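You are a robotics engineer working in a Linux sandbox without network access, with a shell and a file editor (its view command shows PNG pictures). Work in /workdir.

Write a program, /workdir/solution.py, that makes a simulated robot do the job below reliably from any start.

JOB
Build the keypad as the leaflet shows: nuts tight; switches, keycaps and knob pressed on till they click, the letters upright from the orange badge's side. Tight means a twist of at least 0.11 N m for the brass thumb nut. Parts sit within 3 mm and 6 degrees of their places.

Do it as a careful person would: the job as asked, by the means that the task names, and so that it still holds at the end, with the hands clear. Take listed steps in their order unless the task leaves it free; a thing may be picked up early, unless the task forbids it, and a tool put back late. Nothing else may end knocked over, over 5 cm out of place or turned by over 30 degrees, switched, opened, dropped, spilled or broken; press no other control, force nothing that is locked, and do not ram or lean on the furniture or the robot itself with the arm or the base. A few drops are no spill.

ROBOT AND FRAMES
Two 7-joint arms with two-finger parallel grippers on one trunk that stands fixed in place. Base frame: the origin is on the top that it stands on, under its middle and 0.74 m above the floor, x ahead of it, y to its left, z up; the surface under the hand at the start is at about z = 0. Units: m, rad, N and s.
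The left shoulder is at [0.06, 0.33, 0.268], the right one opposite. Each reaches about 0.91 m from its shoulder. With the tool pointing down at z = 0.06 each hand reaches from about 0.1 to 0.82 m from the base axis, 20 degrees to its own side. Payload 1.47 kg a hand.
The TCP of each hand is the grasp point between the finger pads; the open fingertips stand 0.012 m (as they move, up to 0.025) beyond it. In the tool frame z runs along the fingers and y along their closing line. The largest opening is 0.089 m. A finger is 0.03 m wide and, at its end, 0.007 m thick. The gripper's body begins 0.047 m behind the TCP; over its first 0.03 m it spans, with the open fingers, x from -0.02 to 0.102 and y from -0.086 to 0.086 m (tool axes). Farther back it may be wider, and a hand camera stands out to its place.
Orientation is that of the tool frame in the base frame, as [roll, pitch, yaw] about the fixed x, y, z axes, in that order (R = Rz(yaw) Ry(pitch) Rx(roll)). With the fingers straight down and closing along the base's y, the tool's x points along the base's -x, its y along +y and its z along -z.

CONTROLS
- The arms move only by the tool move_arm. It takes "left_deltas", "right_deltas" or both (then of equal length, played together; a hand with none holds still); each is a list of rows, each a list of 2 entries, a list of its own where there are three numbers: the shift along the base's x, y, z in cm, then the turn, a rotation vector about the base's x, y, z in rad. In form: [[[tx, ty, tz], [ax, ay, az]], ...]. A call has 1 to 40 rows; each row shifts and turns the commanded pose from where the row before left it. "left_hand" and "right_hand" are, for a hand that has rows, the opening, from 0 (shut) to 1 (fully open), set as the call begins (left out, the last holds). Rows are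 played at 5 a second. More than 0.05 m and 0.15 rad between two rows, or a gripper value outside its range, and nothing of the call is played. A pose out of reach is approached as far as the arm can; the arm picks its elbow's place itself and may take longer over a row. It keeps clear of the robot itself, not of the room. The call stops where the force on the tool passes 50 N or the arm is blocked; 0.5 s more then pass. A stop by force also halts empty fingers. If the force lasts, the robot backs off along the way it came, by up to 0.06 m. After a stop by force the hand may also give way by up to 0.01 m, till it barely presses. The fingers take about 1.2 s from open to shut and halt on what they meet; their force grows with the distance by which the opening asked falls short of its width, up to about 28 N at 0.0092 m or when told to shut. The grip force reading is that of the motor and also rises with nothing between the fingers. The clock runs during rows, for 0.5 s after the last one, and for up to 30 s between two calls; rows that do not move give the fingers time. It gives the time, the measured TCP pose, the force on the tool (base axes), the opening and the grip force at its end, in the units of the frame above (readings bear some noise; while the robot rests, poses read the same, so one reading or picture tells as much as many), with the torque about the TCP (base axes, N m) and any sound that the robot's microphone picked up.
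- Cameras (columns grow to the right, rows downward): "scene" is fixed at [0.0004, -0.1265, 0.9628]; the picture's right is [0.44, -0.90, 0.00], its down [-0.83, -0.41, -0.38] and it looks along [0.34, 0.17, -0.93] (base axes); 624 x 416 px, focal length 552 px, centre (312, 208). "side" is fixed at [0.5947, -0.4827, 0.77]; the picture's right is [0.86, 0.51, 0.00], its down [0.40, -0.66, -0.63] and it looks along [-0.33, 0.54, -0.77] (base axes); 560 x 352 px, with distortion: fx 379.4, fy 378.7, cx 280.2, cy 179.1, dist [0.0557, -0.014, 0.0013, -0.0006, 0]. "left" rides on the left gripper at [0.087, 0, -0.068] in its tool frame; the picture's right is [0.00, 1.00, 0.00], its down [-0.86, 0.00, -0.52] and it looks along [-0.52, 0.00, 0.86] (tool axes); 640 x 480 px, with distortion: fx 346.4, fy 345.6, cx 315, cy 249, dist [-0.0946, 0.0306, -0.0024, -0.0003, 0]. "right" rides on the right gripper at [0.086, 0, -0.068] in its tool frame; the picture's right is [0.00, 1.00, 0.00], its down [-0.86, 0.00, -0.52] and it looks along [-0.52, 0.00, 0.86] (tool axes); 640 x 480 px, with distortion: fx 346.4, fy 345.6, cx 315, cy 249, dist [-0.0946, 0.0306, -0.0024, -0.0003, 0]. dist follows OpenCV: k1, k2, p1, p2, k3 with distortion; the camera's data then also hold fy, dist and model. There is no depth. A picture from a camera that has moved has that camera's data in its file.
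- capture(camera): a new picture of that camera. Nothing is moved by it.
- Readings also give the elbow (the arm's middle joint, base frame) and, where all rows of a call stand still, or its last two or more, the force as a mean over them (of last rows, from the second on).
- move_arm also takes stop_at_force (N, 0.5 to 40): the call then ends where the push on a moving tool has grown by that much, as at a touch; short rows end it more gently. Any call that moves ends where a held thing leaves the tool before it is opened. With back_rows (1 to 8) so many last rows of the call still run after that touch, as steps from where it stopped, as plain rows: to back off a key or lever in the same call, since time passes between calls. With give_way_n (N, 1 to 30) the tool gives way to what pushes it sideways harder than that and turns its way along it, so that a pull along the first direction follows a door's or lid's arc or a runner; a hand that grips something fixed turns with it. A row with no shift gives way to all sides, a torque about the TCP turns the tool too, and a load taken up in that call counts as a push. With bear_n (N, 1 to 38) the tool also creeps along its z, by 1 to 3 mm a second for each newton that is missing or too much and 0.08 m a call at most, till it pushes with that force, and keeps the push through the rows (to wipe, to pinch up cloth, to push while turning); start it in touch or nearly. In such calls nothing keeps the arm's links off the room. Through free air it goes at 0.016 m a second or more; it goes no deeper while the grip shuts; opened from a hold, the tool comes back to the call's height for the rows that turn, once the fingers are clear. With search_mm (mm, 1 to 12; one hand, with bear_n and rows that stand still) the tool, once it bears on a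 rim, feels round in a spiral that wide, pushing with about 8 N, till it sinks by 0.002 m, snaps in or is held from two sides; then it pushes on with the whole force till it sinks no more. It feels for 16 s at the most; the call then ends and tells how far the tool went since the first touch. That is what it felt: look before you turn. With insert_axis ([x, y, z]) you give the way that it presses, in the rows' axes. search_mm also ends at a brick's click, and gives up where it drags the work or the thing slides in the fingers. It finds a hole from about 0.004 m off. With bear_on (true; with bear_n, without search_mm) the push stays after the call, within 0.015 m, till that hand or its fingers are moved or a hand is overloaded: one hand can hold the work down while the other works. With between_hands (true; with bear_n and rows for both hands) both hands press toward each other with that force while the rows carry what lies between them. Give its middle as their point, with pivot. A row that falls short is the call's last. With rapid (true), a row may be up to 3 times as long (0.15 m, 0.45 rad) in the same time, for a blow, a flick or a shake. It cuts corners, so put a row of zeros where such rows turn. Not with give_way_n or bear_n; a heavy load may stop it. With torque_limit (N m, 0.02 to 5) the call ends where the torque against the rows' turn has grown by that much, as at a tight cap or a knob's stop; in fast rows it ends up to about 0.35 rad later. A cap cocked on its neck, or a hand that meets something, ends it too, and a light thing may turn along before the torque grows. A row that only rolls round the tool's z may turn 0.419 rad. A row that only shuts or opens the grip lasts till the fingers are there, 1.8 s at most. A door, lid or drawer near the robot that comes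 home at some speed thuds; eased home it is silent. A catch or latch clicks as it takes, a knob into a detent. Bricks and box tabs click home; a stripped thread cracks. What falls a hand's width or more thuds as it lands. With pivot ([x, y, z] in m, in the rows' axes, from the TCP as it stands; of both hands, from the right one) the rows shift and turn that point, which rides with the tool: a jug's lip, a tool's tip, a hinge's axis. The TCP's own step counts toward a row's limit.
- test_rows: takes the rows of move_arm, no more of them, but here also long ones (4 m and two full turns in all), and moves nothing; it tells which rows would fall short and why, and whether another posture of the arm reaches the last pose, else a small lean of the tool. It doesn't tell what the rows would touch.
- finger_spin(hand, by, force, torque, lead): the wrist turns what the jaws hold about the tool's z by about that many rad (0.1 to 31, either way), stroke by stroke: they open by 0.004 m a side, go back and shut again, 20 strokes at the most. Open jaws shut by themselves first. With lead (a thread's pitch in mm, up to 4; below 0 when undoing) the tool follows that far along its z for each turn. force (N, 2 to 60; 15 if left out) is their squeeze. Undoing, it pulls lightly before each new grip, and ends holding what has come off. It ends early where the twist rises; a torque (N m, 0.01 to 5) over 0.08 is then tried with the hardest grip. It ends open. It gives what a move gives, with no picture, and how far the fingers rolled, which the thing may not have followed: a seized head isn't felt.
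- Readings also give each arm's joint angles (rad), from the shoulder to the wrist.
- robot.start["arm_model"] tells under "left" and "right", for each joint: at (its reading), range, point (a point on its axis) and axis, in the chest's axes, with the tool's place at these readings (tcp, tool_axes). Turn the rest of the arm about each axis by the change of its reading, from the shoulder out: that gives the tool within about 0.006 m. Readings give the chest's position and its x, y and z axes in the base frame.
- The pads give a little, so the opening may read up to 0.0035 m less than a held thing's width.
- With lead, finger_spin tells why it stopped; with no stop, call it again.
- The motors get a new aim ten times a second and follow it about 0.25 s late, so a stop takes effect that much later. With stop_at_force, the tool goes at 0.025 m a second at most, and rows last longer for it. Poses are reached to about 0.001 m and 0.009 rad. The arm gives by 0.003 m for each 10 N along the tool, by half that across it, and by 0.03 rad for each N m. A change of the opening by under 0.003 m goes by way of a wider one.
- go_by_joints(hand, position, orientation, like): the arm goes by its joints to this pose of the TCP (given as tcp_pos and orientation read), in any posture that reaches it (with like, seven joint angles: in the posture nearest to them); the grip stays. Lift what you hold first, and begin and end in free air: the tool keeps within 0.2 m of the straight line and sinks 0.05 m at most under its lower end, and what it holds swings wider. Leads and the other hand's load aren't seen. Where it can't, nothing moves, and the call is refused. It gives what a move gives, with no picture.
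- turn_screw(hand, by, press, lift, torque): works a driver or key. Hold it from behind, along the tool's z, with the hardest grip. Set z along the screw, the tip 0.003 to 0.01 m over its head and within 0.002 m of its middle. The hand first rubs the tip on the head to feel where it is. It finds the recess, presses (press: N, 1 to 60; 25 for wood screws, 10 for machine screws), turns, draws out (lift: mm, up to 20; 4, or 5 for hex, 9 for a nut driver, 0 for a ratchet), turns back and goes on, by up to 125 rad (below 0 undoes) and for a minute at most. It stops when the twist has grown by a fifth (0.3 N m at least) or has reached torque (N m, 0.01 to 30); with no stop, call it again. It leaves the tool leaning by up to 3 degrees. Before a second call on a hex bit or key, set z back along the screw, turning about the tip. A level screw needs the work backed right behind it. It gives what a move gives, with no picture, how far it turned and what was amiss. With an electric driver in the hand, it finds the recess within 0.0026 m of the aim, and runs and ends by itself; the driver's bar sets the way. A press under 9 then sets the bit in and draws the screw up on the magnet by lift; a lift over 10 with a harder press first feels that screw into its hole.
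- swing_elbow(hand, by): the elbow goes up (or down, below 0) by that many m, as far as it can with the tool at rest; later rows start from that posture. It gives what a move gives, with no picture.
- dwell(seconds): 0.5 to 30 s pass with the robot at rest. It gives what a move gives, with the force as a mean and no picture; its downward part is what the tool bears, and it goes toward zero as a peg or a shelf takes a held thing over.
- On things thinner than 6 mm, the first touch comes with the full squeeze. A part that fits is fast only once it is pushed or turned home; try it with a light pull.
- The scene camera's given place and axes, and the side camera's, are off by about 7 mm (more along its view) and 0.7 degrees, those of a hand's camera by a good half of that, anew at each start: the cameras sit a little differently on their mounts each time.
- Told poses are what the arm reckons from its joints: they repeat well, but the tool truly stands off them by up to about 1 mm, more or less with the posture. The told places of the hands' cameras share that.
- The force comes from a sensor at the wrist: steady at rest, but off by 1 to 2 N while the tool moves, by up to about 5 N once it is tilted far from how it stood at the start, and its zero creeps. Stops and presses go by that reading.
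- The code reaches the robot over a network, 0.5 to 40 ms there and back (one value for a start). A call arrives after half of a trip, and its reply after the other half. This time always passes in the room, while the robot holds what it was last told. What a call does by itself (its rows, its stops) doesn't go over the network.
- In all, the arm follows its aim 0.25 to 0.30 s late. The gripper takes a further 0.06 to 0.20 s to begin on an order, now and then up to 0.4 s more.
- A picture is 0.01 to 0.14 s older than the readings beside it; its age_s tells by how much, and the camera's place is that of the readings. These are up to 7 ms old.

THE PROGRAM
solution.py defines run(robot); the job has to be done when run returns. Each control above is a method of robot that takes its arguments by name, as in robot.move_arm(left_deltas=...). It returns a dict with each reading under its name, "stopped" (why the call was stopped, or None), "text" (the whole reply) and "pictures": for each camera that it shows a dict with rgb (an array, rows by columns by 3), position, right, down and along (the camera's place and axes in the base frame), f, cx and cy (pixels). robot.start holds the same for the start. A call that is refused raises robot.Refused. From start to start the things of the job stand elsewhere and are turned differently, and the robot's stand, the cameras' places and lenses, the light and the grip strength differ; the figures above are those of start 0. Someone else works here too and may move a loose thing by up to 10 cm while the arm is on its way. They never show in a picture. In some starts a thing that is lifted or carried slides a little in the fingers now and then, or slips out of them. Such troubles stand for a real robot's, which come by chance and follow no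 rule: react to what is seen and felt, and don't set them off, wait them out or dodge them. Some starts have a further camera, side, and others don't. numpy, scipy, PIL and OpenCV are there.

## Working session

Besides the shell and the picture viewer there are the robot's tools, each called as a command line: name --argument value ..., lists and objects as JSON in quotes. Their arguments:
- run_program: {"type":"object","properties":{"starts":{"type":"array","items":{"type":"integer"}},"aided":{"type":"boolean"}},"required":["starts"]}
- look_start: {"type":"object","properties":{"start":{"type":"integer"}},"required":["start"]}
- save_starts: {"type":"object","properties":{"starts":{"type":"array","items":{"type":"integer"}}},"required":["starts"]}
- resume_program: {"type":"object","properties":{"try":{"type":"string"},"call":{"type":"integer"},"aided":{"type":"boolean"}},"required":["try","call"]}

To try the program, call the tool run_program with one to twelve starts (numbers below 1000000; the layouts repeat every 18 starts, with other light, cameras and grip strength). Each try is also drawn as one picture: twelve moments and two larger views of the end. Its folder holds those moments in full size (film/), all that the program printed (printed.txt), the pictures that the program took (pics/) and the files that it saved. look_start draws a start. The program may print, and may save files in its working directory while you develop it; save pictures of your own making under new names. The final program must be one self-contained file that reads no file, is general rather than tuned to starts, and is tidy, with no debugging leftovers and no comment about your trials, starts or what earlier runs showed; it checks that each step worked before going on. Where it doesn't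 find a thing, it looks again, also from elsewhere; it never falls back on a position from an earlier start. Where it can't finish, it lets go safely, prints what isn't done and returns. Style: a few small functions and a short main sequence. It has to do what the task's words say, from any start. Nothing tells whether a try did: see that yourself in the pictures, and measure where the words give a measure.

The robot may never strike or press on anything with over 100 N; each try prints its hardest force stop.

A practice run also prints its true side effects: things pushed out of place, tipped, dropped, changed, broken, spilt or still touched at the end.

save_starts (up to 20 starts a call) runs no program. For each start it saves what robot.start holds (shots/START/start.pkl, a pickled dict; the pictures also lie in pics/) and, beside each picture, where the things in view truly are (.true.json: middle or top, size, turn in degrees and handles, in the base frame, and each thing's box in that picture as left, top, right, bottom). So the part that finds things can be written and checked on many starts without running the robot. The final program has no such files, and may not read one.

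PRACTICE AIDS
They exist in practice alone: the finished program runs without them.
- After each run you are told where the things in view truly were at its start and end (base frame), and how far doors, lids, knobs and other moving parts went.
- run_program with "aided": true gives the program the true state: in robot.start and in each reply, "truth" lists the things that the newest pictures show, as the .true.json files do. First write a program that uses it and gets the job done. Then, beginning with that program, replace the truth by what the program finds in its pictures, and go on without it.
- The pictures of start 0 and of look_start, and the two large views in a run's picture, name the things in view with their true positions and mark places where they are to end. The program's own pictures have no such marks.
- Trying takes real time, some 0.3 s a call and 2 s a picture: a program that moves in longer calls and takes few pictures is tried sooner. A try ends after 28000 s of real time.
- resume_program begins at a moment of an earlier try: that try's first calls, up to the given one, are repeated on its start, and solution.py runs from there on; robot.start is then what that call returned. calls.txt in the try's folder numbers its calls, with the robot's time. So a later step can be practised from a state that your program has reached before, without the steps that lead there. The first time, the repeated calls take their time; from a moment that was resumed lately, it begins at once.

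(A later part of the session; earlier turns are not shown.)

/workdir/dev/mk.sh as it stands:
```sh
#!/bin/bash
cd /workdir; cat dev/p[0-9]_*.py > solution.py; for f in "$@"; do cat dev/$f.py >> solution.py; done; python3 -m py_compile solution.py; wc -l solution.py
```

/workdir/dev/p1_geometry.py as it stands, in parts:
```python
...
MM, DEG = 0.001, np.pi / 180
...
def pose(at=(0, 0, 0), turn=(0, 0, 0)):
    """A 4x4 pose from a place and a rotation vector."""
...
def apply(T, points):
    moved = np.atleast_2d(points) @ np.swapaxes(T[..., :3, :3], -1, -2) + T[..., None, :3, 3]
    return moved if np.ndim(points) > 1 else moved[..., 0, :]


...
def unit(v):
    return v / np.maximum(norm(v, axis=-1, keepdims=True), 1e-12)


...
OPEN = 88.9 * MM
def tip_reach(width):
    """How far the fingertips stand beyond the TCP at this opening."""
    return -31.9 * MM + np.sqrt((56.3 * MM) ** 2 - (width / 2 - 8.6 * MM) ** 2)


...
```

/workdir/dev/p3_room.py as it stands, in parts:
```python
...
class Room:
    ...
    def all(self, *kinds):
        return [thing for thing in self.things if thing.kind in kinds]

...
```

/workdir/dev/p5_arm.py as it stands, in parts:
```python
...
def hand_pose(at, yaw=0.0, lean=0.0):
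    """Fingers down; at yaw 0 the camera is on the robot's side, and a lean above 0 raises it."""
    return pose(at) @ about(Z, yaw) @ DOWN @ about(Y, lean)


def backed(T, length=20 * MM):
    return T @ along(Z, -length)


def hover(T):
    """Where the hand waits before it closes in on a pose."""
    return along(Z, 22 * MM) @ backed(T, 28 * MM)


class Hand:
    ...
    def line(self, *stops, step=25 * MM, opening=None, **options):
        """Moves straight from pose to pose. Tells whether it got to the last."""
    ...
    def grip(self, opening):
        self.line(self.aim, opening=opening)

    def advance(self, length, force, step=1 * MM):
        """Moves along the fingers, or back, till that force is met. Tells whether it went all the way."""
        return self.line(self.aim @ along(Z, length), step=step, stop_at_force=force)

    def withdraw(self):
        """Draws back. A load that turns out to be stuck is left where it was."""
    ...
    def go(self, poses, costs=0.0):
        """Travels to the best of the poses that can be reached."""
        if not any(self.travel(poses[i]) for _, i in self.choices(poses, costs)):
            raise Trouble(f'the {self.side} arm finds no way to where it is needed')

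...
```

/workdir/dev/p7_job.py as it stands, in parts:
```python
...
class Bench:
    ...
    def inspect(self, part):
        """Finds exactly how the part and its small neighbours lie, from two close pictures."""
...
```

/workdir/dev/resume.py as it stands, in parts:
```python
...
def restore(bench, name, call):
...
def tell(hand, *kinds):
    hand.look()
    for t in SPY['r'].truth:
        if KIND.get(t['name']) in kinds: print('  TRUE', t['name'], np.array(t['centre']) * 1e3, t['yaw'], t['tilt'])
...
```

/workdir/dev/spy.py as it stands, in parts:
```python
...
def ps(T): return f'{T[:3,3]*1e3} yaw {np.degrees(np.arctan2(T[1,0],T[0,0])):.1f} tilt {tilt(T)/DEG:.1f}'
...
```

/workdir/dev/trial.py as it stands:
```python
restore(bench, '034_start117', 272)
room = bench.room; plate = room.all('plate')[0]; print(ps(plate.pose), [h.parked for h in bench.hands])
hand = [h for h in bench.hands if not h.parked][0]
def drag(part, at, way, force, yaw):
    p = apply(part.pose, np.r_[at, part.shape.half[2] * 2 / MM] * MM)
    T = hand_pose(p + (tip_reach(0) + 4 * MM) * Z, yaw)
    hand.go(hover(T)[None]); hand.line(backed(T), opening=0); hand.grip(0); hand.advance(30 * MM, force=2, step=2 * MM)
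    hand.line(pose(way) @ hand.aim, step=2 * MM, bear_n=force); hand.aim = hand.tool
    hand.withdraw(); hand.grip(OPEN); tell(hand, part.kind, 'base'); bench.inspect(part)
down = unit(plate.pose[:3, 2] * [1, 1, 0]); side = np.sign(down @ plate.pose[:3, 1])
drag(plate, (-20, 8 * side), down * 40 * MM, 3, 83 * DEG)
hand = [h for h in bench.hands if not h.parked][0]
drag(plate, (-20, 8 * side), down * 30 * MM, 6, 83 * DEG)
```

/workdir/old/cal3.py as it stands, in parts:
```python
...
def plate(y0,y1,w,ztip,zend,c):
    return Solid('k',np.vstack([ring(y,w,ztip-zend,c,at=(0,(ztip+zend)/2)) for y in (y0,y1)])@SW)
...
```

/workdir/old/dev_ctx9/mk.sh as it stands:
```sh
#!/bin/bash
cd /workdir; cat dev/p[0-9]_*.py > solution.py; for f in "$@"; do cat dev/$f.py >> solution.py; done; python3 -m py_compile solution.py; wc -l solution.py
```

```bash
cd /workdir; cat dev/spy.py dev/drop.py dev/hard.py dev/nonut.py dev/s.sh dev/o.sh dev/f.sh dev/pv.py dev/edit.py; ls runs | tail -15
```

```text
import os, pickle, sys, time, traceback
LIMIT = 4500
np.set_printoptions(precision=1, suppress=True, linewidth=200)
KIND={'keypad base':'base','foam strip':'foam','keypad circuit board':'circuit','switch plate':'plate','brass thumb nut':'nut','key switch':'switch','volume knob':'knob',**{c+' keycap':c for c in CAPS}}
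def ps(T): return f'{T[:3,3]*1e3} yaw {np.degrees(np.arctan2(T[1,0],T[0,0])):.1f} tilt {tilt(T)/DEG:.1f}'
class Spy:
    def __init__(s, robot):
        s.r, s.start, s.Refused, s.n, s.truth, s.t0 = robot, robot.start, robot.Refused, 0, [], time.time()
        sys.stdout = open('out.txt', 'w', buffering=1); s.file = open('log.pkl', 'wb'); s.pics = 0
    def __getattr__(s, name):
        def call(**kw):
            s.n += 1
            if time.time() - s.t0 > LIMIT or os.path.exists('/workdir/stop') or os.path.exists('stop'): raise SystemError('dev stop')
            h = kw.get('hand') or kw.get('camera') or ('left' if 'left_deltas' in kw else 'right')
            brief = ' '.join(f'{k[-5:]}={round(v, 3) if isinstance(v, float) else v}' for k, v in kw.items() if k not in ('hand', 'camera', 'position', 'orientation', 'like') and 'deltas' not in k)
            try: r = getattr(s.r, name)(**kw)
            except s.Refused as e:
                print(f'    #{s.n} {name} {h[0]} REFUSED', np.array(kw.get('position', [0]))*1e3, np.array(kw.get('like',[0])).round(2).tolist(), str(e)[:150]); raise
            if r.get('truth'): s.truth = r['truth']
            if name == 'capture': s.last_pic = r['pictures'][h]; return r
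            extra = [l[:110] for l in r['text'].split('\n') if not l.startswith(('left_', 'right_', 'chest', 'time', 'stopped', 'left joints', 'right joints'))]
            T = pose(r[h + '_tcp_pos'], Rotation.from_euler('xyz', r[h + '_orientation']).as_rotvec())
            print(f'    #{s.n} {name[:2]} {h[0]} {T[:3,3]*1e3} y{np.degrees(np.arctan2(T[1,1],T[0,1]))-90:.0f} l{np.degrees(np.arcsin(T[2,0])):.0f} {brief} F{np.array(r[h+"_force"])} Tz {r[h+"_ft_torque"][2]} w {r[h+"_width"]*1e3:.1f}',
                  f'q {np.array(r[h+"_joint angles"]).round(2).tolist()} t {r["time_s"]:.0f}/{time.time()-s.t0:.0f}/{time.process_time():.0f}', (r['stopped'] or '')[:75], extra or '')
            return r
        return call
SPY = {}
def versus(kind, shape, T):
    c = apply(T, SHAPES[kind].middle); C = [t for t in SPY['r'].truth if KIND.get(t['name']) == kind]
    if not C: return ''
    t = min(C, key=lambda t: norm(t['centre'] - c))
    dy = (np.degrees(np.arctan2(T[1, 0], T[0, 0])) - t['yaw'] + 180) % 360 - 180
    dy = 0 if kind in ('nut', 'knob') else (dy + 45) % 90 - 45 if kind == 'switch' else dy
    return f'ERR {(c - t["centre"]) * 1e3} dy {dy:.1f} true tilt {t["tilt"]}'
def kind_of(shape): return next((k for k, v in SHAPES.items() if v is shape), 'base')
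_look = Hand.look
def look(self):
    v = _look(self); s = self.robot; p = dict(s.last_pic); p['rgb'] = cv2.imencode('.png', p['rgb'])[1]; s.pics += 1; v.number = s.pics - 1
    pickle.dump(dict(pic=p, cam=self.side, tool=self.tool, mount=self.mount, cast=self.cast, width=self.width, truth=s.truth, call=s.n, tag=sys._getframe(1).f_code.co_name,
                     things=[(t.kind, t.pose) for t in self.room.things], fitted=list(self.room.fitted), load=self.load and (self.load.kind, self.hold)), s.file); s.file.flush()
    return v
Hand.look = look
_fit = fit_edges
def fit_edges(views, shape, T0, *a, **k):
    T, share = _fit(views, shape, T0, *a, **k); who = sys._getframe(1).f_code.co_name
    if who in ('follow', 'bring', 'confirm'):
        d = inv(T0) @ T
        print(f'  {who} {kind_of(shape)} pic {views[-1].number} share {share:.2f} moved {d[:3,3]*1e3} {np.degrees(turn_between(np.eye(4), d))}', versus(kind_of(shape), shape, T))
    return T, share
_locate = locate
def locate(views, part, *a):
    T, share = _locate(views, part, *a)
    if sys._getframe(1).f_code.co_name == 'inspect':
        print(f'  inspect {part.kind} pic {views[-1].number} share {share:.2f} col {colour_score(views, part.shape, T[None], 250)[0]:.2f} {ps(T)}', versus(part.kind, part.shape, T))
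    return T, share
def announce(cls, name, tell):
    f = getattr(cls, name)
    def g(self, *a, **k):
        print(tell(self, *a)); return f(self, *a, **k)
    setattr(cls, name, g)
announce(Bench, 'install', lambda b, kind, seat: f'== STEP {kind} call {SPY["r"].n} t {time.time()-SPY["r"].t0:.0f}')
announce(Bench, 'shift', lambda b, part, *a: f' SHIFT {part.kind} {ps(part.pose)}')
announce(Bench, 'close_on', lambda b, hand, part, T, hold, w, o: f' GRASP {part.kind} {hand.side} hold {hold[:3,3]*1e3} w {w*1e3:.0f}')
_map = map_table
def map_table(views, room):
    _map(views, room); print(' SURVEY', ' '.join(f'{p.kind}({p.centre[0]*1e3:.0f},{p.centre[1]*1e3:.0f})' for p in room.all(*KIT)))
def watch(f):
    def g(hand, gap):
        g0 = gap(); ok = f(hand, gap); print(f' FASTEN {f.__name__} gap {g0*1e3:.1f} -> {gap()*1e3:.1f} {ok}'); return ok
    return g
lay_on, press_on, screw_on = watch(lay_on), watch(press_on), watch(screw_on)
_run = run
def run(robot):
    SPY['r'] = Spy(robot)
    try: _run(SPY['r'])
    except Exception: traceback.print_exc(file=sys.stdout)
    import resource; print('END calls', SPY['r'].n, 't', round(time.time() - SPY['r'].t0), 'cpu', round(time.process_time()), 'MB', resource.getrusage(0).ru_maxrss // 1024)


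NUM = int(os.getcwd().rsplit('start', 1)[-1]) if 'start' in os.getcwd() else 0
if NUM % 2: STEPS = [s for s in STEPS if s[0] != 'nut']
DICE, DROPS = np.random.default_rng(NUM), [0]
_call = Hand.call
def call(self, control, goal=None, **a):
    ok = _call(self, control, goal, **a)
    who = [sys._getframe(k).f_code.co_name for k in range(1, 6)]
    if self.load and DROPS[0] < 6 and ok and not {'press_on', 'screw_on', 'lay_on', 'release', 'tighten', 'grip'} & set(who) and DICE.random() < 0.055:
        DROPS[0] += 1; w = self.width; print(f' DROP {self.load.kind} at {ps(self.tool @ self.hold)} in {who[1:3]}')
        rows = {self.side + '_deltas': [[[0, 0, 0], [0, 0, 0]]]}
        self.robot.move_arm(**rows, **{self.side + '_hand': min((w + 8 * MM) / OPEN, 1)})
        _call(self, self.robot.move_arm, goal, **rows, **{self.side + '_hand': max((w - 12 * MM) / OPEN, 0)})
    return ok
Hand.call = call


def _run(robot):
    b = Bench(robot); b.stand_clear(); b.survey()
    def hard(p):
        rr = min(norm((p.centre - h.arm.points[0])[:2]) for h in b.hands)
        return min(rr - 0.02, norm(p.centre[:2]) + 0.04) if p.kind in SMALL else rr - 0.05
    for kind, c in [(p.kind, p.centre) for p in sorted(b.room.all(*KIT), key=hard) if hard(p) < 0.15][:4]:
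        print('== STEP', kind, (c * 1e3).round(), 'call', robot.n); b.setbacks = 0
        for _ in range(4):
            try:
                b.checked = True
                if not b.room.surveyed: b.survey(); b.checked = True
                b.get_ready()
                part = min(b.room.all(kind), key=lambda p: norm(p.centre - c))
                b.inspect(part); b.shift(part); b.get_ready(); b.inspect(part); break
            except Trouble as t:
                print(f'Trying again: {t}.'); b.setbacks += 1
    b.stand_clear()


STEPS = [s for s in STEPS if s[0] != 'nut']
#!/bin/bash
# one-screen summary of a batch
for d in /workdir/runs/$1*; do echo "## $(basename $d) $(grep -c '^== STEP' $d/out.txt) steps; $(grep -E '^END' $d/out.txt)"; grep -E '^(== STEP|Trying|Stopped|The keypad|Traceback|[A-Za-z]*Error| SHIFT| DROP)' $d/out.txt | awk '/^== STEP/{s=$3; next} /^ SHIFT/{print s": shift "$2; next} /^ DROP/{print s": DROP "$2; next} {sub(/Trying again: /,""); print s": "$0}' | uniq -c | sed 's/^ *1 //; s/^ *\([0-9]*\) /\1x /' | cut -c1-${2:-90} | head -${3:-14} | tr '\n' '|'; echo; done
#!/bin/bash
cat $(ls -d /workdir/runs/$1 | head -1)/out.txt | sed 's/ q \[[^]]*\]//; s/; the commanded pose.*\(tool got\|measured one\)//; s/stopped in row [0-9]* ([a-z ]*): the force on the tool changed by[a-z ]*/TOUCH /' | cut -c1-${2:-400}
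#!/bin/bash
sed 's/ t [0-9]*\/[0-9]*\/[0-9]*//; s/by=25 force=15 orque=0.15 lead=0.8//; s/the twist at the wrist rose to the torque asked for/TWIST/; s/fingers rolled: //; s/strokes: //; s/ Tz -*0.0[0-4]* / /; s/F\[ *-*0\.[0-9]* *-*0\.[0-9]* *-*0\.[0-9]* *\]//; s/  */ /g; s/true tilt/tt/' | cut -c1-${1:-170}
import sys; sys.path.insert(0,'/workdir/dev')
from load import *
# usage: pv.py run:pic[:kind[:half]] ...   -> tmp/a.png
ims=[]; cache={}
for a in sys.argv[1:]:
    run,n,*rest=a.split(':'); L=cache.setdefault(run,None) or read_log('*'+run); cache[run]=L
    l=L[int(n)]; v=view_of(l); items=[(SHAPES[k],T) for k,T in l['things'] if k in KIT]
    if l['load']: items.append((SHAPES[l['load'][0]],l['tool']@l['load'][1]))
    if rest and rest[0]:
        c=min((v.project(apply(T,s.middle)) for s,T in items if s is SHAPES[rest[0]]),key=lambda c:norm(c-[320,300])); h=int(rest[1]) if len(rest)>1 else 80
        im=overlay(v,items,(c[0]-h,c[1]-h*.75,c[0]+h,c[1]+h*.75),k=max(1,round(210/h)))
    else: im=cv2.resize(overlay(v,items,k=1),(480,360),interpolation=cv2.INTER_AREA)
    ims.append(text(im,f'{a} {l["tag"]} {l["cam"]}'))
sheet(ims,min(3,len(ims)))
def sub(path, old, new):
    s = open(path).read(); assert s.count(old) == 1, (path, s.count(old), old); open(path, 'w').write(s.replace(old, new))
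def cut(path, start, end, new):
    s = open(path).read(); assert s.count(start) == 1, (start, s.count(start)); i = s.index(start); j = s.index(end, i) if end else len(s); open(path, 'w').write(s[:i] + new + s[j:])
p1, p2, p3, p4, p5, p6, p7 = ['/workdir/dev/' + n + '.py' for n in 'p1_geometry p2_view p3_room p4_find p5_arm p6_grasp p7_job'.split()]
029_start93
029_start95
029_start96
029_start97
029_start99
034_start102
034_start108
034_start111
034_start113
034_start115
034_start116
034_start117
034_start119
034_start121
034_start124
```

```bash
cd /workdir; cp -r dev old/dev_ctx10; sed -i "s/'034_start117', 272/'034_start117', 262/" dev/trial.py; dev/mk.sh spy resume; dev/o.sh 034_start117 | dev/f.sh 170 | grep -n -B12 -A6 '#26[0-3] ' | tail -40
```

```text
1634 solution.py
240- #241 mo l [302. 140. 149.] y83 l0 _hand=1.0 w 88.8 
241- #242 go l [308.6 90.2 269.9] y-0 l0 w 88.8 
242- #244 go l [295.6 291.5 269.8] y20 l-0 w 88.8 
243- #246 go l [275.8 354.9 270.4] y-180 l0 w 88.8 
244- #248 go l [229.1 90.4 269.7] y-180 l0 w 88.8 
245- #250 go l [269.6 399.9 460. ] y-90 l-0 w 88.8 
246- #251 go r [290.5 -89.7 269.5] y0 l-0 w 88.8 
247- #253 go r [ 296.1 -297.4 269.9] y-20 l-0 w 88.8 
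248- #255 go r [ 291. -360.6 269.7] y-180 l0 w 88.8 
249- #257 go r [237.9 -98.5 270.3] y-180 l0 w 88.8 
250- SURVEY base(341,135) plate(311,139) white(312,-257) green(158,246) red(260,151) blue(346,-112) yellow(497,-217) nut(340,-41) switch(330,-205) knob(186,-37) switch(248,-1
251- #259 go r [318.3 139.1 129.5] y-180 l0 w 88.8 
252: #261 go r [307.4 145.3 129.4] y-60 l-0 w 88.8 
253- inspect plate pic 71 share 0.92 col 0.97 [313.6 138.4 18.7] yaw -97.2 tilt 33.9 ERR [ 0.2 -0.4 -1.2] dy -0.2 tt 34
254- SHIFT plate [313.6 138.4 18.7] yaw -97.2 tilt 33.9
255: #263 go r [290.9 202. 64.6] y-60 l-0 w 88.8 
256- #265 go r [ 269.8 -399.9 459.9] y-135 l0 w 88.8 
257- #266 go l [255.1 237. 65. ] y-210 l0 w 88.8 
258- inspect switch pic 73 share 0.87 col 0.73 [277.9 224. 8.5] yaw 47.1 tilt 0.1 ERR [-0.1 -0. 0.4] dy 0.1 tt 0
259- #268 go l [277.4 224.6 86.1] y-223 l-5 w 88.8 
260- GRASP switch left hold [ 5.7 0. 27.3] w 14
261- follow switch pic 74 share 0.83 moved [ 0.3 -0.4 -0. ] [ 0. -0. 0.2] ERR [ 0.4 -0. 0.3] dy 0.3 tt 0
```

resume_program --try "034_start117" --call 262 --aided true

```text
start 117: the program ran to its end; ended at 426 s after 24 calls; force stops 0; side effects: none; picture: runs/035_start117/film.png
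truly, at the start (base frame, m): keypad base middle [0.341, 0.135, 0.022], turned -97.0 degrees; foam strip middle [0.413, 0.12, 0.019], turned -90.0 degrees; keypad circuit board middle [0.413, -0.1, 0.027], turned -90.0 degrees; switch plate middle [0.335, 0.288, 0.02], turned 0.0 degrees; brass thumb nut middle [0.201, 0.094, 0.014], turned 172.0 degrees; brass thumb nut middle [0.234, -0.061, 0.014], turned -126.0 degrees; key switch middle [0.281, 0.355, 0.007], turned -36.0 degrees; key switch middle [0.278, 0.224, 0.016], turned -133.0 degrees; key switch middle [0.331, -0.205, 0.016], turned 107.0 degrees; key switch middle [0.088, 0.096, 0.008], turned 79.0 degrees; key switch middle [0.248, -0.186, 0.016], turned -88.0 degrees; red keycap middle [0.21, -0.104, 0.014], turned 54.0 degrees; green keycap middle [0.157, 0.245, 0.006], turned -11.0 degrees; yellow keycap middle [0.499, -0.217, 0.006], turned -80.0 degrees; blue keycap middle [0.346, -0.113, 0.014], turned 170.0 degrees; white keycap middle [0.312, -0.258, 0.006], turned 67.0 degrees
truly, at the end (base frame, m): keypad base middle [0.341, 0.135, 0.022], turned -97.0 degrees; foam strip middle [0.342, 0.135, 0.022], turned -97.0 degrees; keypad circuit board middle [0.342, 0.135, 0.033], turned -97.0 degrees; switch plate middle [0.312, 0.139, 0.022], turned -97.0 degrees; brass thumb nut middle [0.201, 0.094, 0.014], turned 172.0 degrees; brass thumb nut middle [0.34, -0.04, 0.014], turned -119.0 degrees; key switch middle [0.281, 0.355, 0.007], turned -36.0 degrees; key switch middle [0.278, 0.224, 0.016], turned -133.0 degrees; key switch middle [0.331, -0.205, 0.016], turned 107.0 degrees; key switch middle [0.088, 0.096, 0.008], turned 79.0 degrees; key switch middle [0.248, -0.186, 0.016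], turned -88.0 degrees; red keycap middle [0.26, 0.15, 0.014], turned 0.0 degrees; green keycap middle [0.157, 0.245, 0.006], turned -11.0 degrees; yellow keycap middle [0.499, -0.217, 0.006], turned -80.0 degrees; blue keycap middle [0.346, -0.113, 0.014], turned 170.0 degrees; white keycap middle [0.312, -0.258, 0.006], turned 67.0 degrees
```

```bash
cd /workdir; dev/o.sh 035_start117 | dev/f.sh 220
```

```text
[310.9 138.5 18. ] yaw -97.2 tilt 0.1 [np.True_, np.False_]
 #1 go r [305.4 159.4 101. ] y83 l-0 w 88.8 
 #2 mo r [305.3 159.3 71. ] y83 l0 _hand=0.0 w 0.0 
 #3 mo r [305.3 159.2 70.8] y83 l0 _hand=0.0 w 0.0 
 #4 mo r [305.2 159.4 45.6] y83 l0 force=2 F[-0.8 0.2 1. ] w 0.0 TOUCH 
 #5 mo r [284.8 126. 34.9] y83 l0 ear_n=3 w 0.0 
 #6 mo r [284.6 125.7 85.2] y83 l0 force=7 w 0.0 
 #7 mo r [284.6 125.8 85.1] y83 l0 _hand=1.0 w 88.8 
 TRUE keypad base [341. 135. 22.] -97.0 0
 TRUE switch plate [312. 139. 22.] -97.0 34
 #9 go r [311.3 131.6 129.9] y-270 l-0 w 88.8 
 #11 go r [317.4 142.3 129. ] y-150 l-0 w 88.8 
 inspect plate pic 2 share 0.86 col 0.84 [313.7 138.2 19.2] yaw -97.2 tilt 34.0 ERR [ 0.3 -0.6 -0.7] dy -0.2 tt 34
 #13 go r [306.9 158.7 96.6] y83 l-0 w 88.8 
 #14 mo r [307.3 159.5 66.6] y83 l0 _hand=0.0 F[-0.4 0.3 1. ] w 0.0 
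 #15 mo r [307.3 159.5 66.7] y83 l0 _hand=0.0 w 0.0 
 #16 mo r [307.2 159.7 46.8] y83 l0 force=2 F[-0.9 0.1 1.5] w 0.0 TOUCH 
 #17 mo r [291.8 134.3 38.7] y83 l0 ear_n=6 F[-1. 1.5 3.8] w 0.0 
 #18 mo r [291.8 133.4 87.9] y83 l-0 force=7 w 0.0 
 #19 mo r [291.8 133.4 87.6] y83 l0 _hand=1.0 w 88.8 
 TRUE keypad base [341. 135. 22.] -97.0 0
 TRUE switch plate [312. 139. 22.] -97.0 34
 #21 go r [312.1 131.3 130.8] y90 l0 w 88.8 
 #23 go r [318.1 142.2 130. ] y-150 l-0 w 88.8 
 inspect plate pic 5 share 0.82 col 0.86 [313.6 137.9 19.3] yaw -97.2 tilt 34.0 ERR [ 0.2 -1. -0.7] dy -0.2 tt 34
END calls 24 t 78
```

View /workdir/runs/035_start117/film.png

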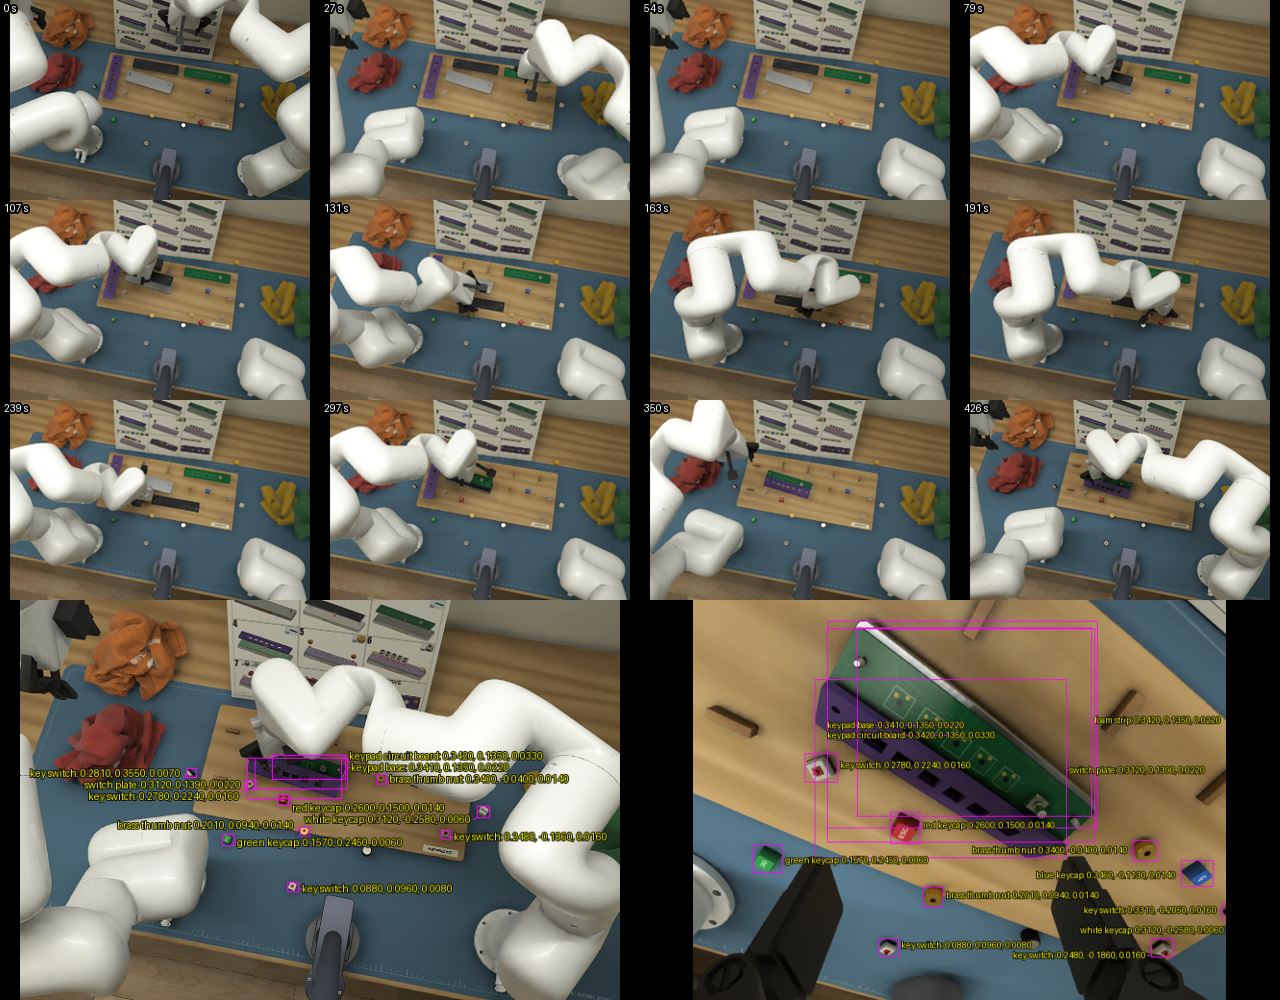

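```bash
cd /workdir; cat > dev/trial.py <<'EOF'
restore(bench, '034_start117', 262)
room = bench.room; plate = room.all('plate')[0]; bench.inspect(plate); print(ps(plate.pose), [h.parked for h in bench.hands])
def drag(part, at, way, force, yaw):
    hand = [h for h in bench.hands if not h.parked][0]
    p = apply(part.pose, np.r_[at, part.shape.half[2] * 2 / MM] * MM)
    T = hand_pose(p + (tip_reach(0) + 4 * MM) * Z, yaw)
    hand.go(hover(T)[None]); hand.line(backed(T), opening=0); hand.grip(0); hand.advance(30 * MM, force=2, step=2 * MM)
    hand.line(pose(way) @ hand.aim, step=2 * MM, bear_n=force); hand.aim = hand.tool
    hand.withdraw(); hand.grip(OPEN); tell(hand, part.kind, 'base'); bench.inspect(part)
down = unit(plate.pose[:3, 2] * [1, 1, 0]); side = np.sign(down @ plate.pose[:3, 1]); print(down, side)
drag(plate, (-20, -12 * side), down * 25 * MM, 3, 83 * DEG)
drag(plate, (-20, -12 * side), down * 25 * MM, 8, 83 * DEG)
drag(plate, (-20, 0), down * 20 * MM, 8, 83 * DEG)
EOF
```

```text
(no output)
```

resume_program --try "034_start117" --call 262 --aided true

```text
start 117: the program ran to its end; ended at 447 s after 40 calls; force stops 0; side effects: none; picture: runs/036_start117/film.png
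truly, at the start (base frame, m): keypad base middle [0.341, 0.135, 0.022], turned -97.0 degrees; foam strip middle [0.413, 0.12, 0.019], turned -90.0 degrees; keypad circuit board middle [0.413, -0.1, 0.027], turned -90.0 degrees; switch plate middle [0.335, 0.288, 0.02], turned 0.0 degrees; brass thumb nut middle [0.201, 0.094, 0.014], turned 172.0 degrees; brass thumb nut middle [0.234, -0.061, 0.014], turned -126.0 degrees; key switch middle [0.281, 0.355, 0.007], turned -36.0 degrees; key switch middle [0.278, 0.224, 0.016], turned -133.0 degrees; key switch middle [0.331, -0.205, 0.016], turned 107.0 degrees; key switch middle [0.088, 0.096, 0.008], turned 79.0 degrees; key switch middle [0.248, -0.186, 0.016], turned -88.0 degrees; red keycap middle [0.21, -0.104, 0.014], turned 54.0 degrees; green keycap middle [0.157, 0.245, 0.006], turned -11.0 degrees; yellow keycap middle [0.499, -0.217, 0.006], turned -80.0 degrees; blue keycap middle [0.346, -0.113, 0.014], turned 170.0 degrees; white keycap middle [0.312, -0.258, 0.006], turned 67.0 degrees
truly, at the end (base frame, m): keypad base middle [0.341, 0.135, 0.022], turned -97.0 degrees; foam strip middle [0.342, 0.136, 0.022], turned -97.0 degrees; keypad circuit board middle [0.342, 0.136, 0.033], turned -97.0 degrees; switch plate middle [0.305, 0.14, 0.02], turned -97.0 degrees; brass thumb nut middle [0.201, 0.094, 0.014], turned 172.0 degrees; brass thumb nut middle [0.34, -0.04, 0.014], turned -119.0 degrees; key switch middle [0.281, 0.355, 0.007], turned -36.0 degrees; key switch middle [0.278, 0.224, 0.016], turned -133.0 degrees; key switch middle [0.331, -0.205, 0.016], turned 107.0 degrees; key switch middle [0.088, 0.096, 0.008], turned 79.0 degrees; key switch middle [0.248, -0.186, 0.016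], turned -88.0 degrees; red keycap middle [0.26, 0.15, 0.014], turned 0.0 degrees; green keycap middle [0.157, 0.245, 0.006], turned -11.0 degrees; yellow keycap middle [0.499, -0.217, 0.006], turned -80.0 degrees; blue keycap middle [0.346, -0.113, 0.014], turned 170.0 degrees; white keycap middle [0.312, -0.258, 0.006], turned 67.0 degrees
```

```bash
cd /workdir; dev/o.sh 036_start117 | dev/f.sh 220
```

```text
 #1 go r [307.6 145.1 129.7] y-60 l0 w 88.8 
 #3 go r [318.7 138.4 129.2] y-180 l0 w 88.8 
 inspect plate pic 1 share 0.91 col 0.95 [313.6 138.5 19.2] yaw -97.2 tilt 34.0 ERR [ 0.2 -0.4 -0.7] dy -0.2 tt 34
[313.6 138.5 19.2] yaw -97.2 tilt 34.0 [np.True_, False]
[-1. 0.1 0. ] -1.0
 #5 go r [323.3 157.1 107.4] y83 l0 w 88.8 
 #6 mo r [323. 157.2 77.8] y83 l-0 _hand=0.0 w 0.0 
 #7 mo r [323. 157.3 77.9] y83 l-0 _hand=0.0 w 0.0 
 #8 mo r [322.9 157.7 56.7] y83 l0 force=2 F[-1.4 0.6 1.2] w 0.0 TOUCH 
 #9 mo r [297.7 159.8 48.4] y83 l-0 ear_n=3 F[-0.5 0.3 1. ] w 0.0 
 #10 mo r [298.5 159.6 98.1] y83 l-0 force=7 w 0.0 
 #11 mo r [298.5 159.7 98.2] y83 l-0 _hand=1.0 w 88.8 
 TRUE keypad base [341. 135. 22.] -97.0 0
 TRUE switch plate [308. 139. 21.] -97.0 29
 #13 go r [312.4 131.6 130.2] y90 l-0 F[-0.5 0.2 1. ] w 88.8 
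 #15 go r [318.3 142.2 129.9] y-150 l-0 w 88.8 
 inspect plate pic 4 share 0.86 col 0.85 [310. 138.4 18.2] yaw -97.2 tilt 29.7 ERR [ 0.8 -0.4 -0.6] dy -0.2 tt 29
 #17 go r [320.4 157.3 106. ] y83 l-0 w 88.8 
 #18 mo r [320.5 157.1 76.2] y83 l0 _hand=0.0 w 0.0 
 #19 mo r [320.6 157.2 76.3] y83 l0 _hand=0.0 w 0.0 
 #20 mo r [320.2 158.1 54.7] y83 l0 force=2 F[-1.3 0.3 1.3] w 0.0 TOUCH 
 #21 mo r [295.2 159.4 42.4] y83 l0 ear_n=8 F[-0.2 -0.2 3.1] w 0.0 
 #22 mo r [295.4 159.8 91.7] y83 l0 force=7 w 0.0 
 #23 mo r [295.4 159.8 91.5] y83 l0 _hand=1.0 w 88.8 
 TRUE keypad base [341. 135. 22.] -97.0 0
 TRUE switch plate [305. 140. 20.] -97.0 27
 #25 go r [308.6 131.3 129.8] y-270 l-0 w 88.8 
 #27 go r [315.3 142. 128.9] y-150 l0 w 88.8 
 inspect plate pic 7 share 0.96 col 0.89 [306.8 139.7 17.1] yaw -97.2 tilt 26.6 ERR [ 0.7 -0.2 -0.7] dy -0.2 tt 27
 #29 go r [306.8 159.9 98.9] y83 l-0 w 88.8 
 #30 mo r [306.7 159.3 69.8] y83 l0 _hand=0.0 w 0.0 
 #31 mo r [306.7 159.4 69.8] y83 l0 _hand=0.0 w 0.0 
 #32 mo r [306.6 159.8 48. ] y83 l0 force=2 F[-0.5 0.5 1.2] w 0.0 TOUCH 
 #33 mo r [286.9 161.9 38.3] y83 l0 ear_n=8 F[-0.1 -0.1 4.8] w 0.0 
 #34 mo r [286.6 162.1 87.1] y83 l0 force=7 w 0.0 
 #35 mo r [286.6 162. 86.7] y83 l0 _hand=1.0 w 88.4 
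 TRUE keypad base [341. 135. 22.] -97.0 0
 TRUE switch plate [305. 140. 20.] -97.0 27
 #37 go r [305.7 132.7 128.5] y90 l0 w 88.4 
 #39 go r [312.1 143.3 128. ] y-150 l0 F[-0.5 0.4 1.1] w 88.4 
 inspect plate pic 10 share 0.90 col 0.85 [306.8 139.6 17.2] yaw -97.2 tilt 26.9 ERR [ 0.7 -0.3 -0.6] dy -0.2 tt 27
 inspect red pic 10 share 0.97 col 0.67 [259.7 150.4 7.4] yaw 0.0 tilt 0.0 ERR [-0.3 0.4 -0.6] dy 0.0 tt 0
END calls 40 t 141
```

```bash
cd /workdir; for d in runs/0{2,3}*; do f=$d/out.txt; [ -f $f ] || continue; grep -q ' DROP' $f && continue; n=$(grep -c 'slipped' $f); [ $n -gt 0 ] && { echo "## $d"; grep -B2 'Trying again.*slipped' $f | sed 's/ q \[[^]]*\]//' | dev/f.sh 150 | head -9; }; done 2>/dev/null | head -120
```

```text
## runs/028_start76
 #88 mo r [365.7 -0.3 96.8] y-270 l-0 w 30.1 
 bring circuit pic 24 share 0.10 moved [-0. 0.1 1.1] [ 0.1 -0. -0.5] ERR [50.8 -0.4 53.4] dy -0.3 tt 0
Trying again: the circuit has slipped in the fingers.
--
 #185 mo l [335.3 237.7 40.3] y-180 l-0 _hand=0.337 w 41.8 
 #186 mo l [335.1 238. 80. ] y-180 l-0 force=7 w 30.1 stopped in row 5 (left hand): the held thing left the tool; the commanded p 
Trying again: the plate has slipped out of the fingers.
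## runs/028_start77
 #96 mo l [429.1 240. 24.8] y-180 l0 _hand=0.443 Tz -0.08 w 52.1 
 #97 mo l [429.2 240.4 64.9] y-180 l0 force=18 w 39.5 stopped in row 6 (left hand): the held thing left the tool; the commanded p 
Trying again: the base has slipped out of the fingers.
## runs/028_start84
 #95 mo l [285.2 237.6 90.6] y-180 l-0 force=7 F[-0.1 -0.2 -1. ] w 42.2 
 #96 go l [265.6 0.1 98.8] y-270 l-0 w 30.0 stopped (left hand): the held thing left the tool; the commanded pose is no 
Trying again: the plate has slipped out of the fingers.
## runs/028_start86
 #61 mo r [ 314.6 -133.4 92.9] y-91 l0 w 42.2 
 bring foam pic 17 share 0.96 moved [ 0.1 0. -1.9] [ 0. -5.4 -0.1] ERR [0.6 0.8 0.3] dy -0.3 tt 5
Trying again: the foam has slipped in the fingers.
## runs/034_start108
 #96 mo l [334.7 288.7 89.8] y-0 l-0 force=7 F[-0.2 -0.4 -1. ] w 42.0 
 #97 go l [349. 218.9 96.7] y86 l-0 w 30.0 stopped (left hand): the held thing left the tool; the commanded pose is no 
Trying again: the plate has slipped out of the fingers.
## runs/034_start115
 #97 mo l [334.8 188.1 91.4] y-180 l-0 force=7 F[ 0.4 -0.2 -1.1] w 42.0 ['head pan, tilt: [0.002, 1.127]']
 #98 go l [329.8 -57.4 97.8] y76 l0 w 29.6 stopped (left hand): the held thing left the tool; the commanded pose is no ['head pan, tilt: [0.002, 1.127
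Trying again: the plate has slipped out of the fingers.
--
 FASTEN press_on gap 9.3 -> 8.9 False
 #455 mo r [326. -65. 101.2] y75 l-0 force=7 w 6.8 stopped in row 4 (right hand): the held thing left the tool; the commanded ['head pan, tilt: [0.002
Trying again: the blue has slipped out of the fingers.
## runs/034_start116
 #97 mo l [284. 238.5 90.4] y-180 l-0 force=7 w 42.0 
 #98 go l [293.9 80. 105.3] y-242 l-0 F[ 1.1 0. -0.1] w 30.0 stopped (left hand): the held thing left the tool; the commanded pose is no 
Trying again: the plate has slipped out of the fingers.
## runs/034_start117
 #238 go l [340.7 135.6 98.5] y83 l0 F[ 0.3 0.2 -1.2] w 42.0 
 #239 mo l [302.2 139.6 98.1] y83 l-0 w 29.6 stopped in row 3 (left hand): the held thing left the tool; the commanded p 
Trying again: the plate has slipped out of the fingers.
## runs/034_start119
 #46 mo r [412.7 20.8 88.4] y-90 l-0 force=7 w 42.0 
 #47 go r [359.4 -35.8 99.5] y-175 l0 w 38.8 stopped (right hand): the held thing left the tool; the commanded pose is n 
Trying again: the foam has slipped out of the fingers.
```

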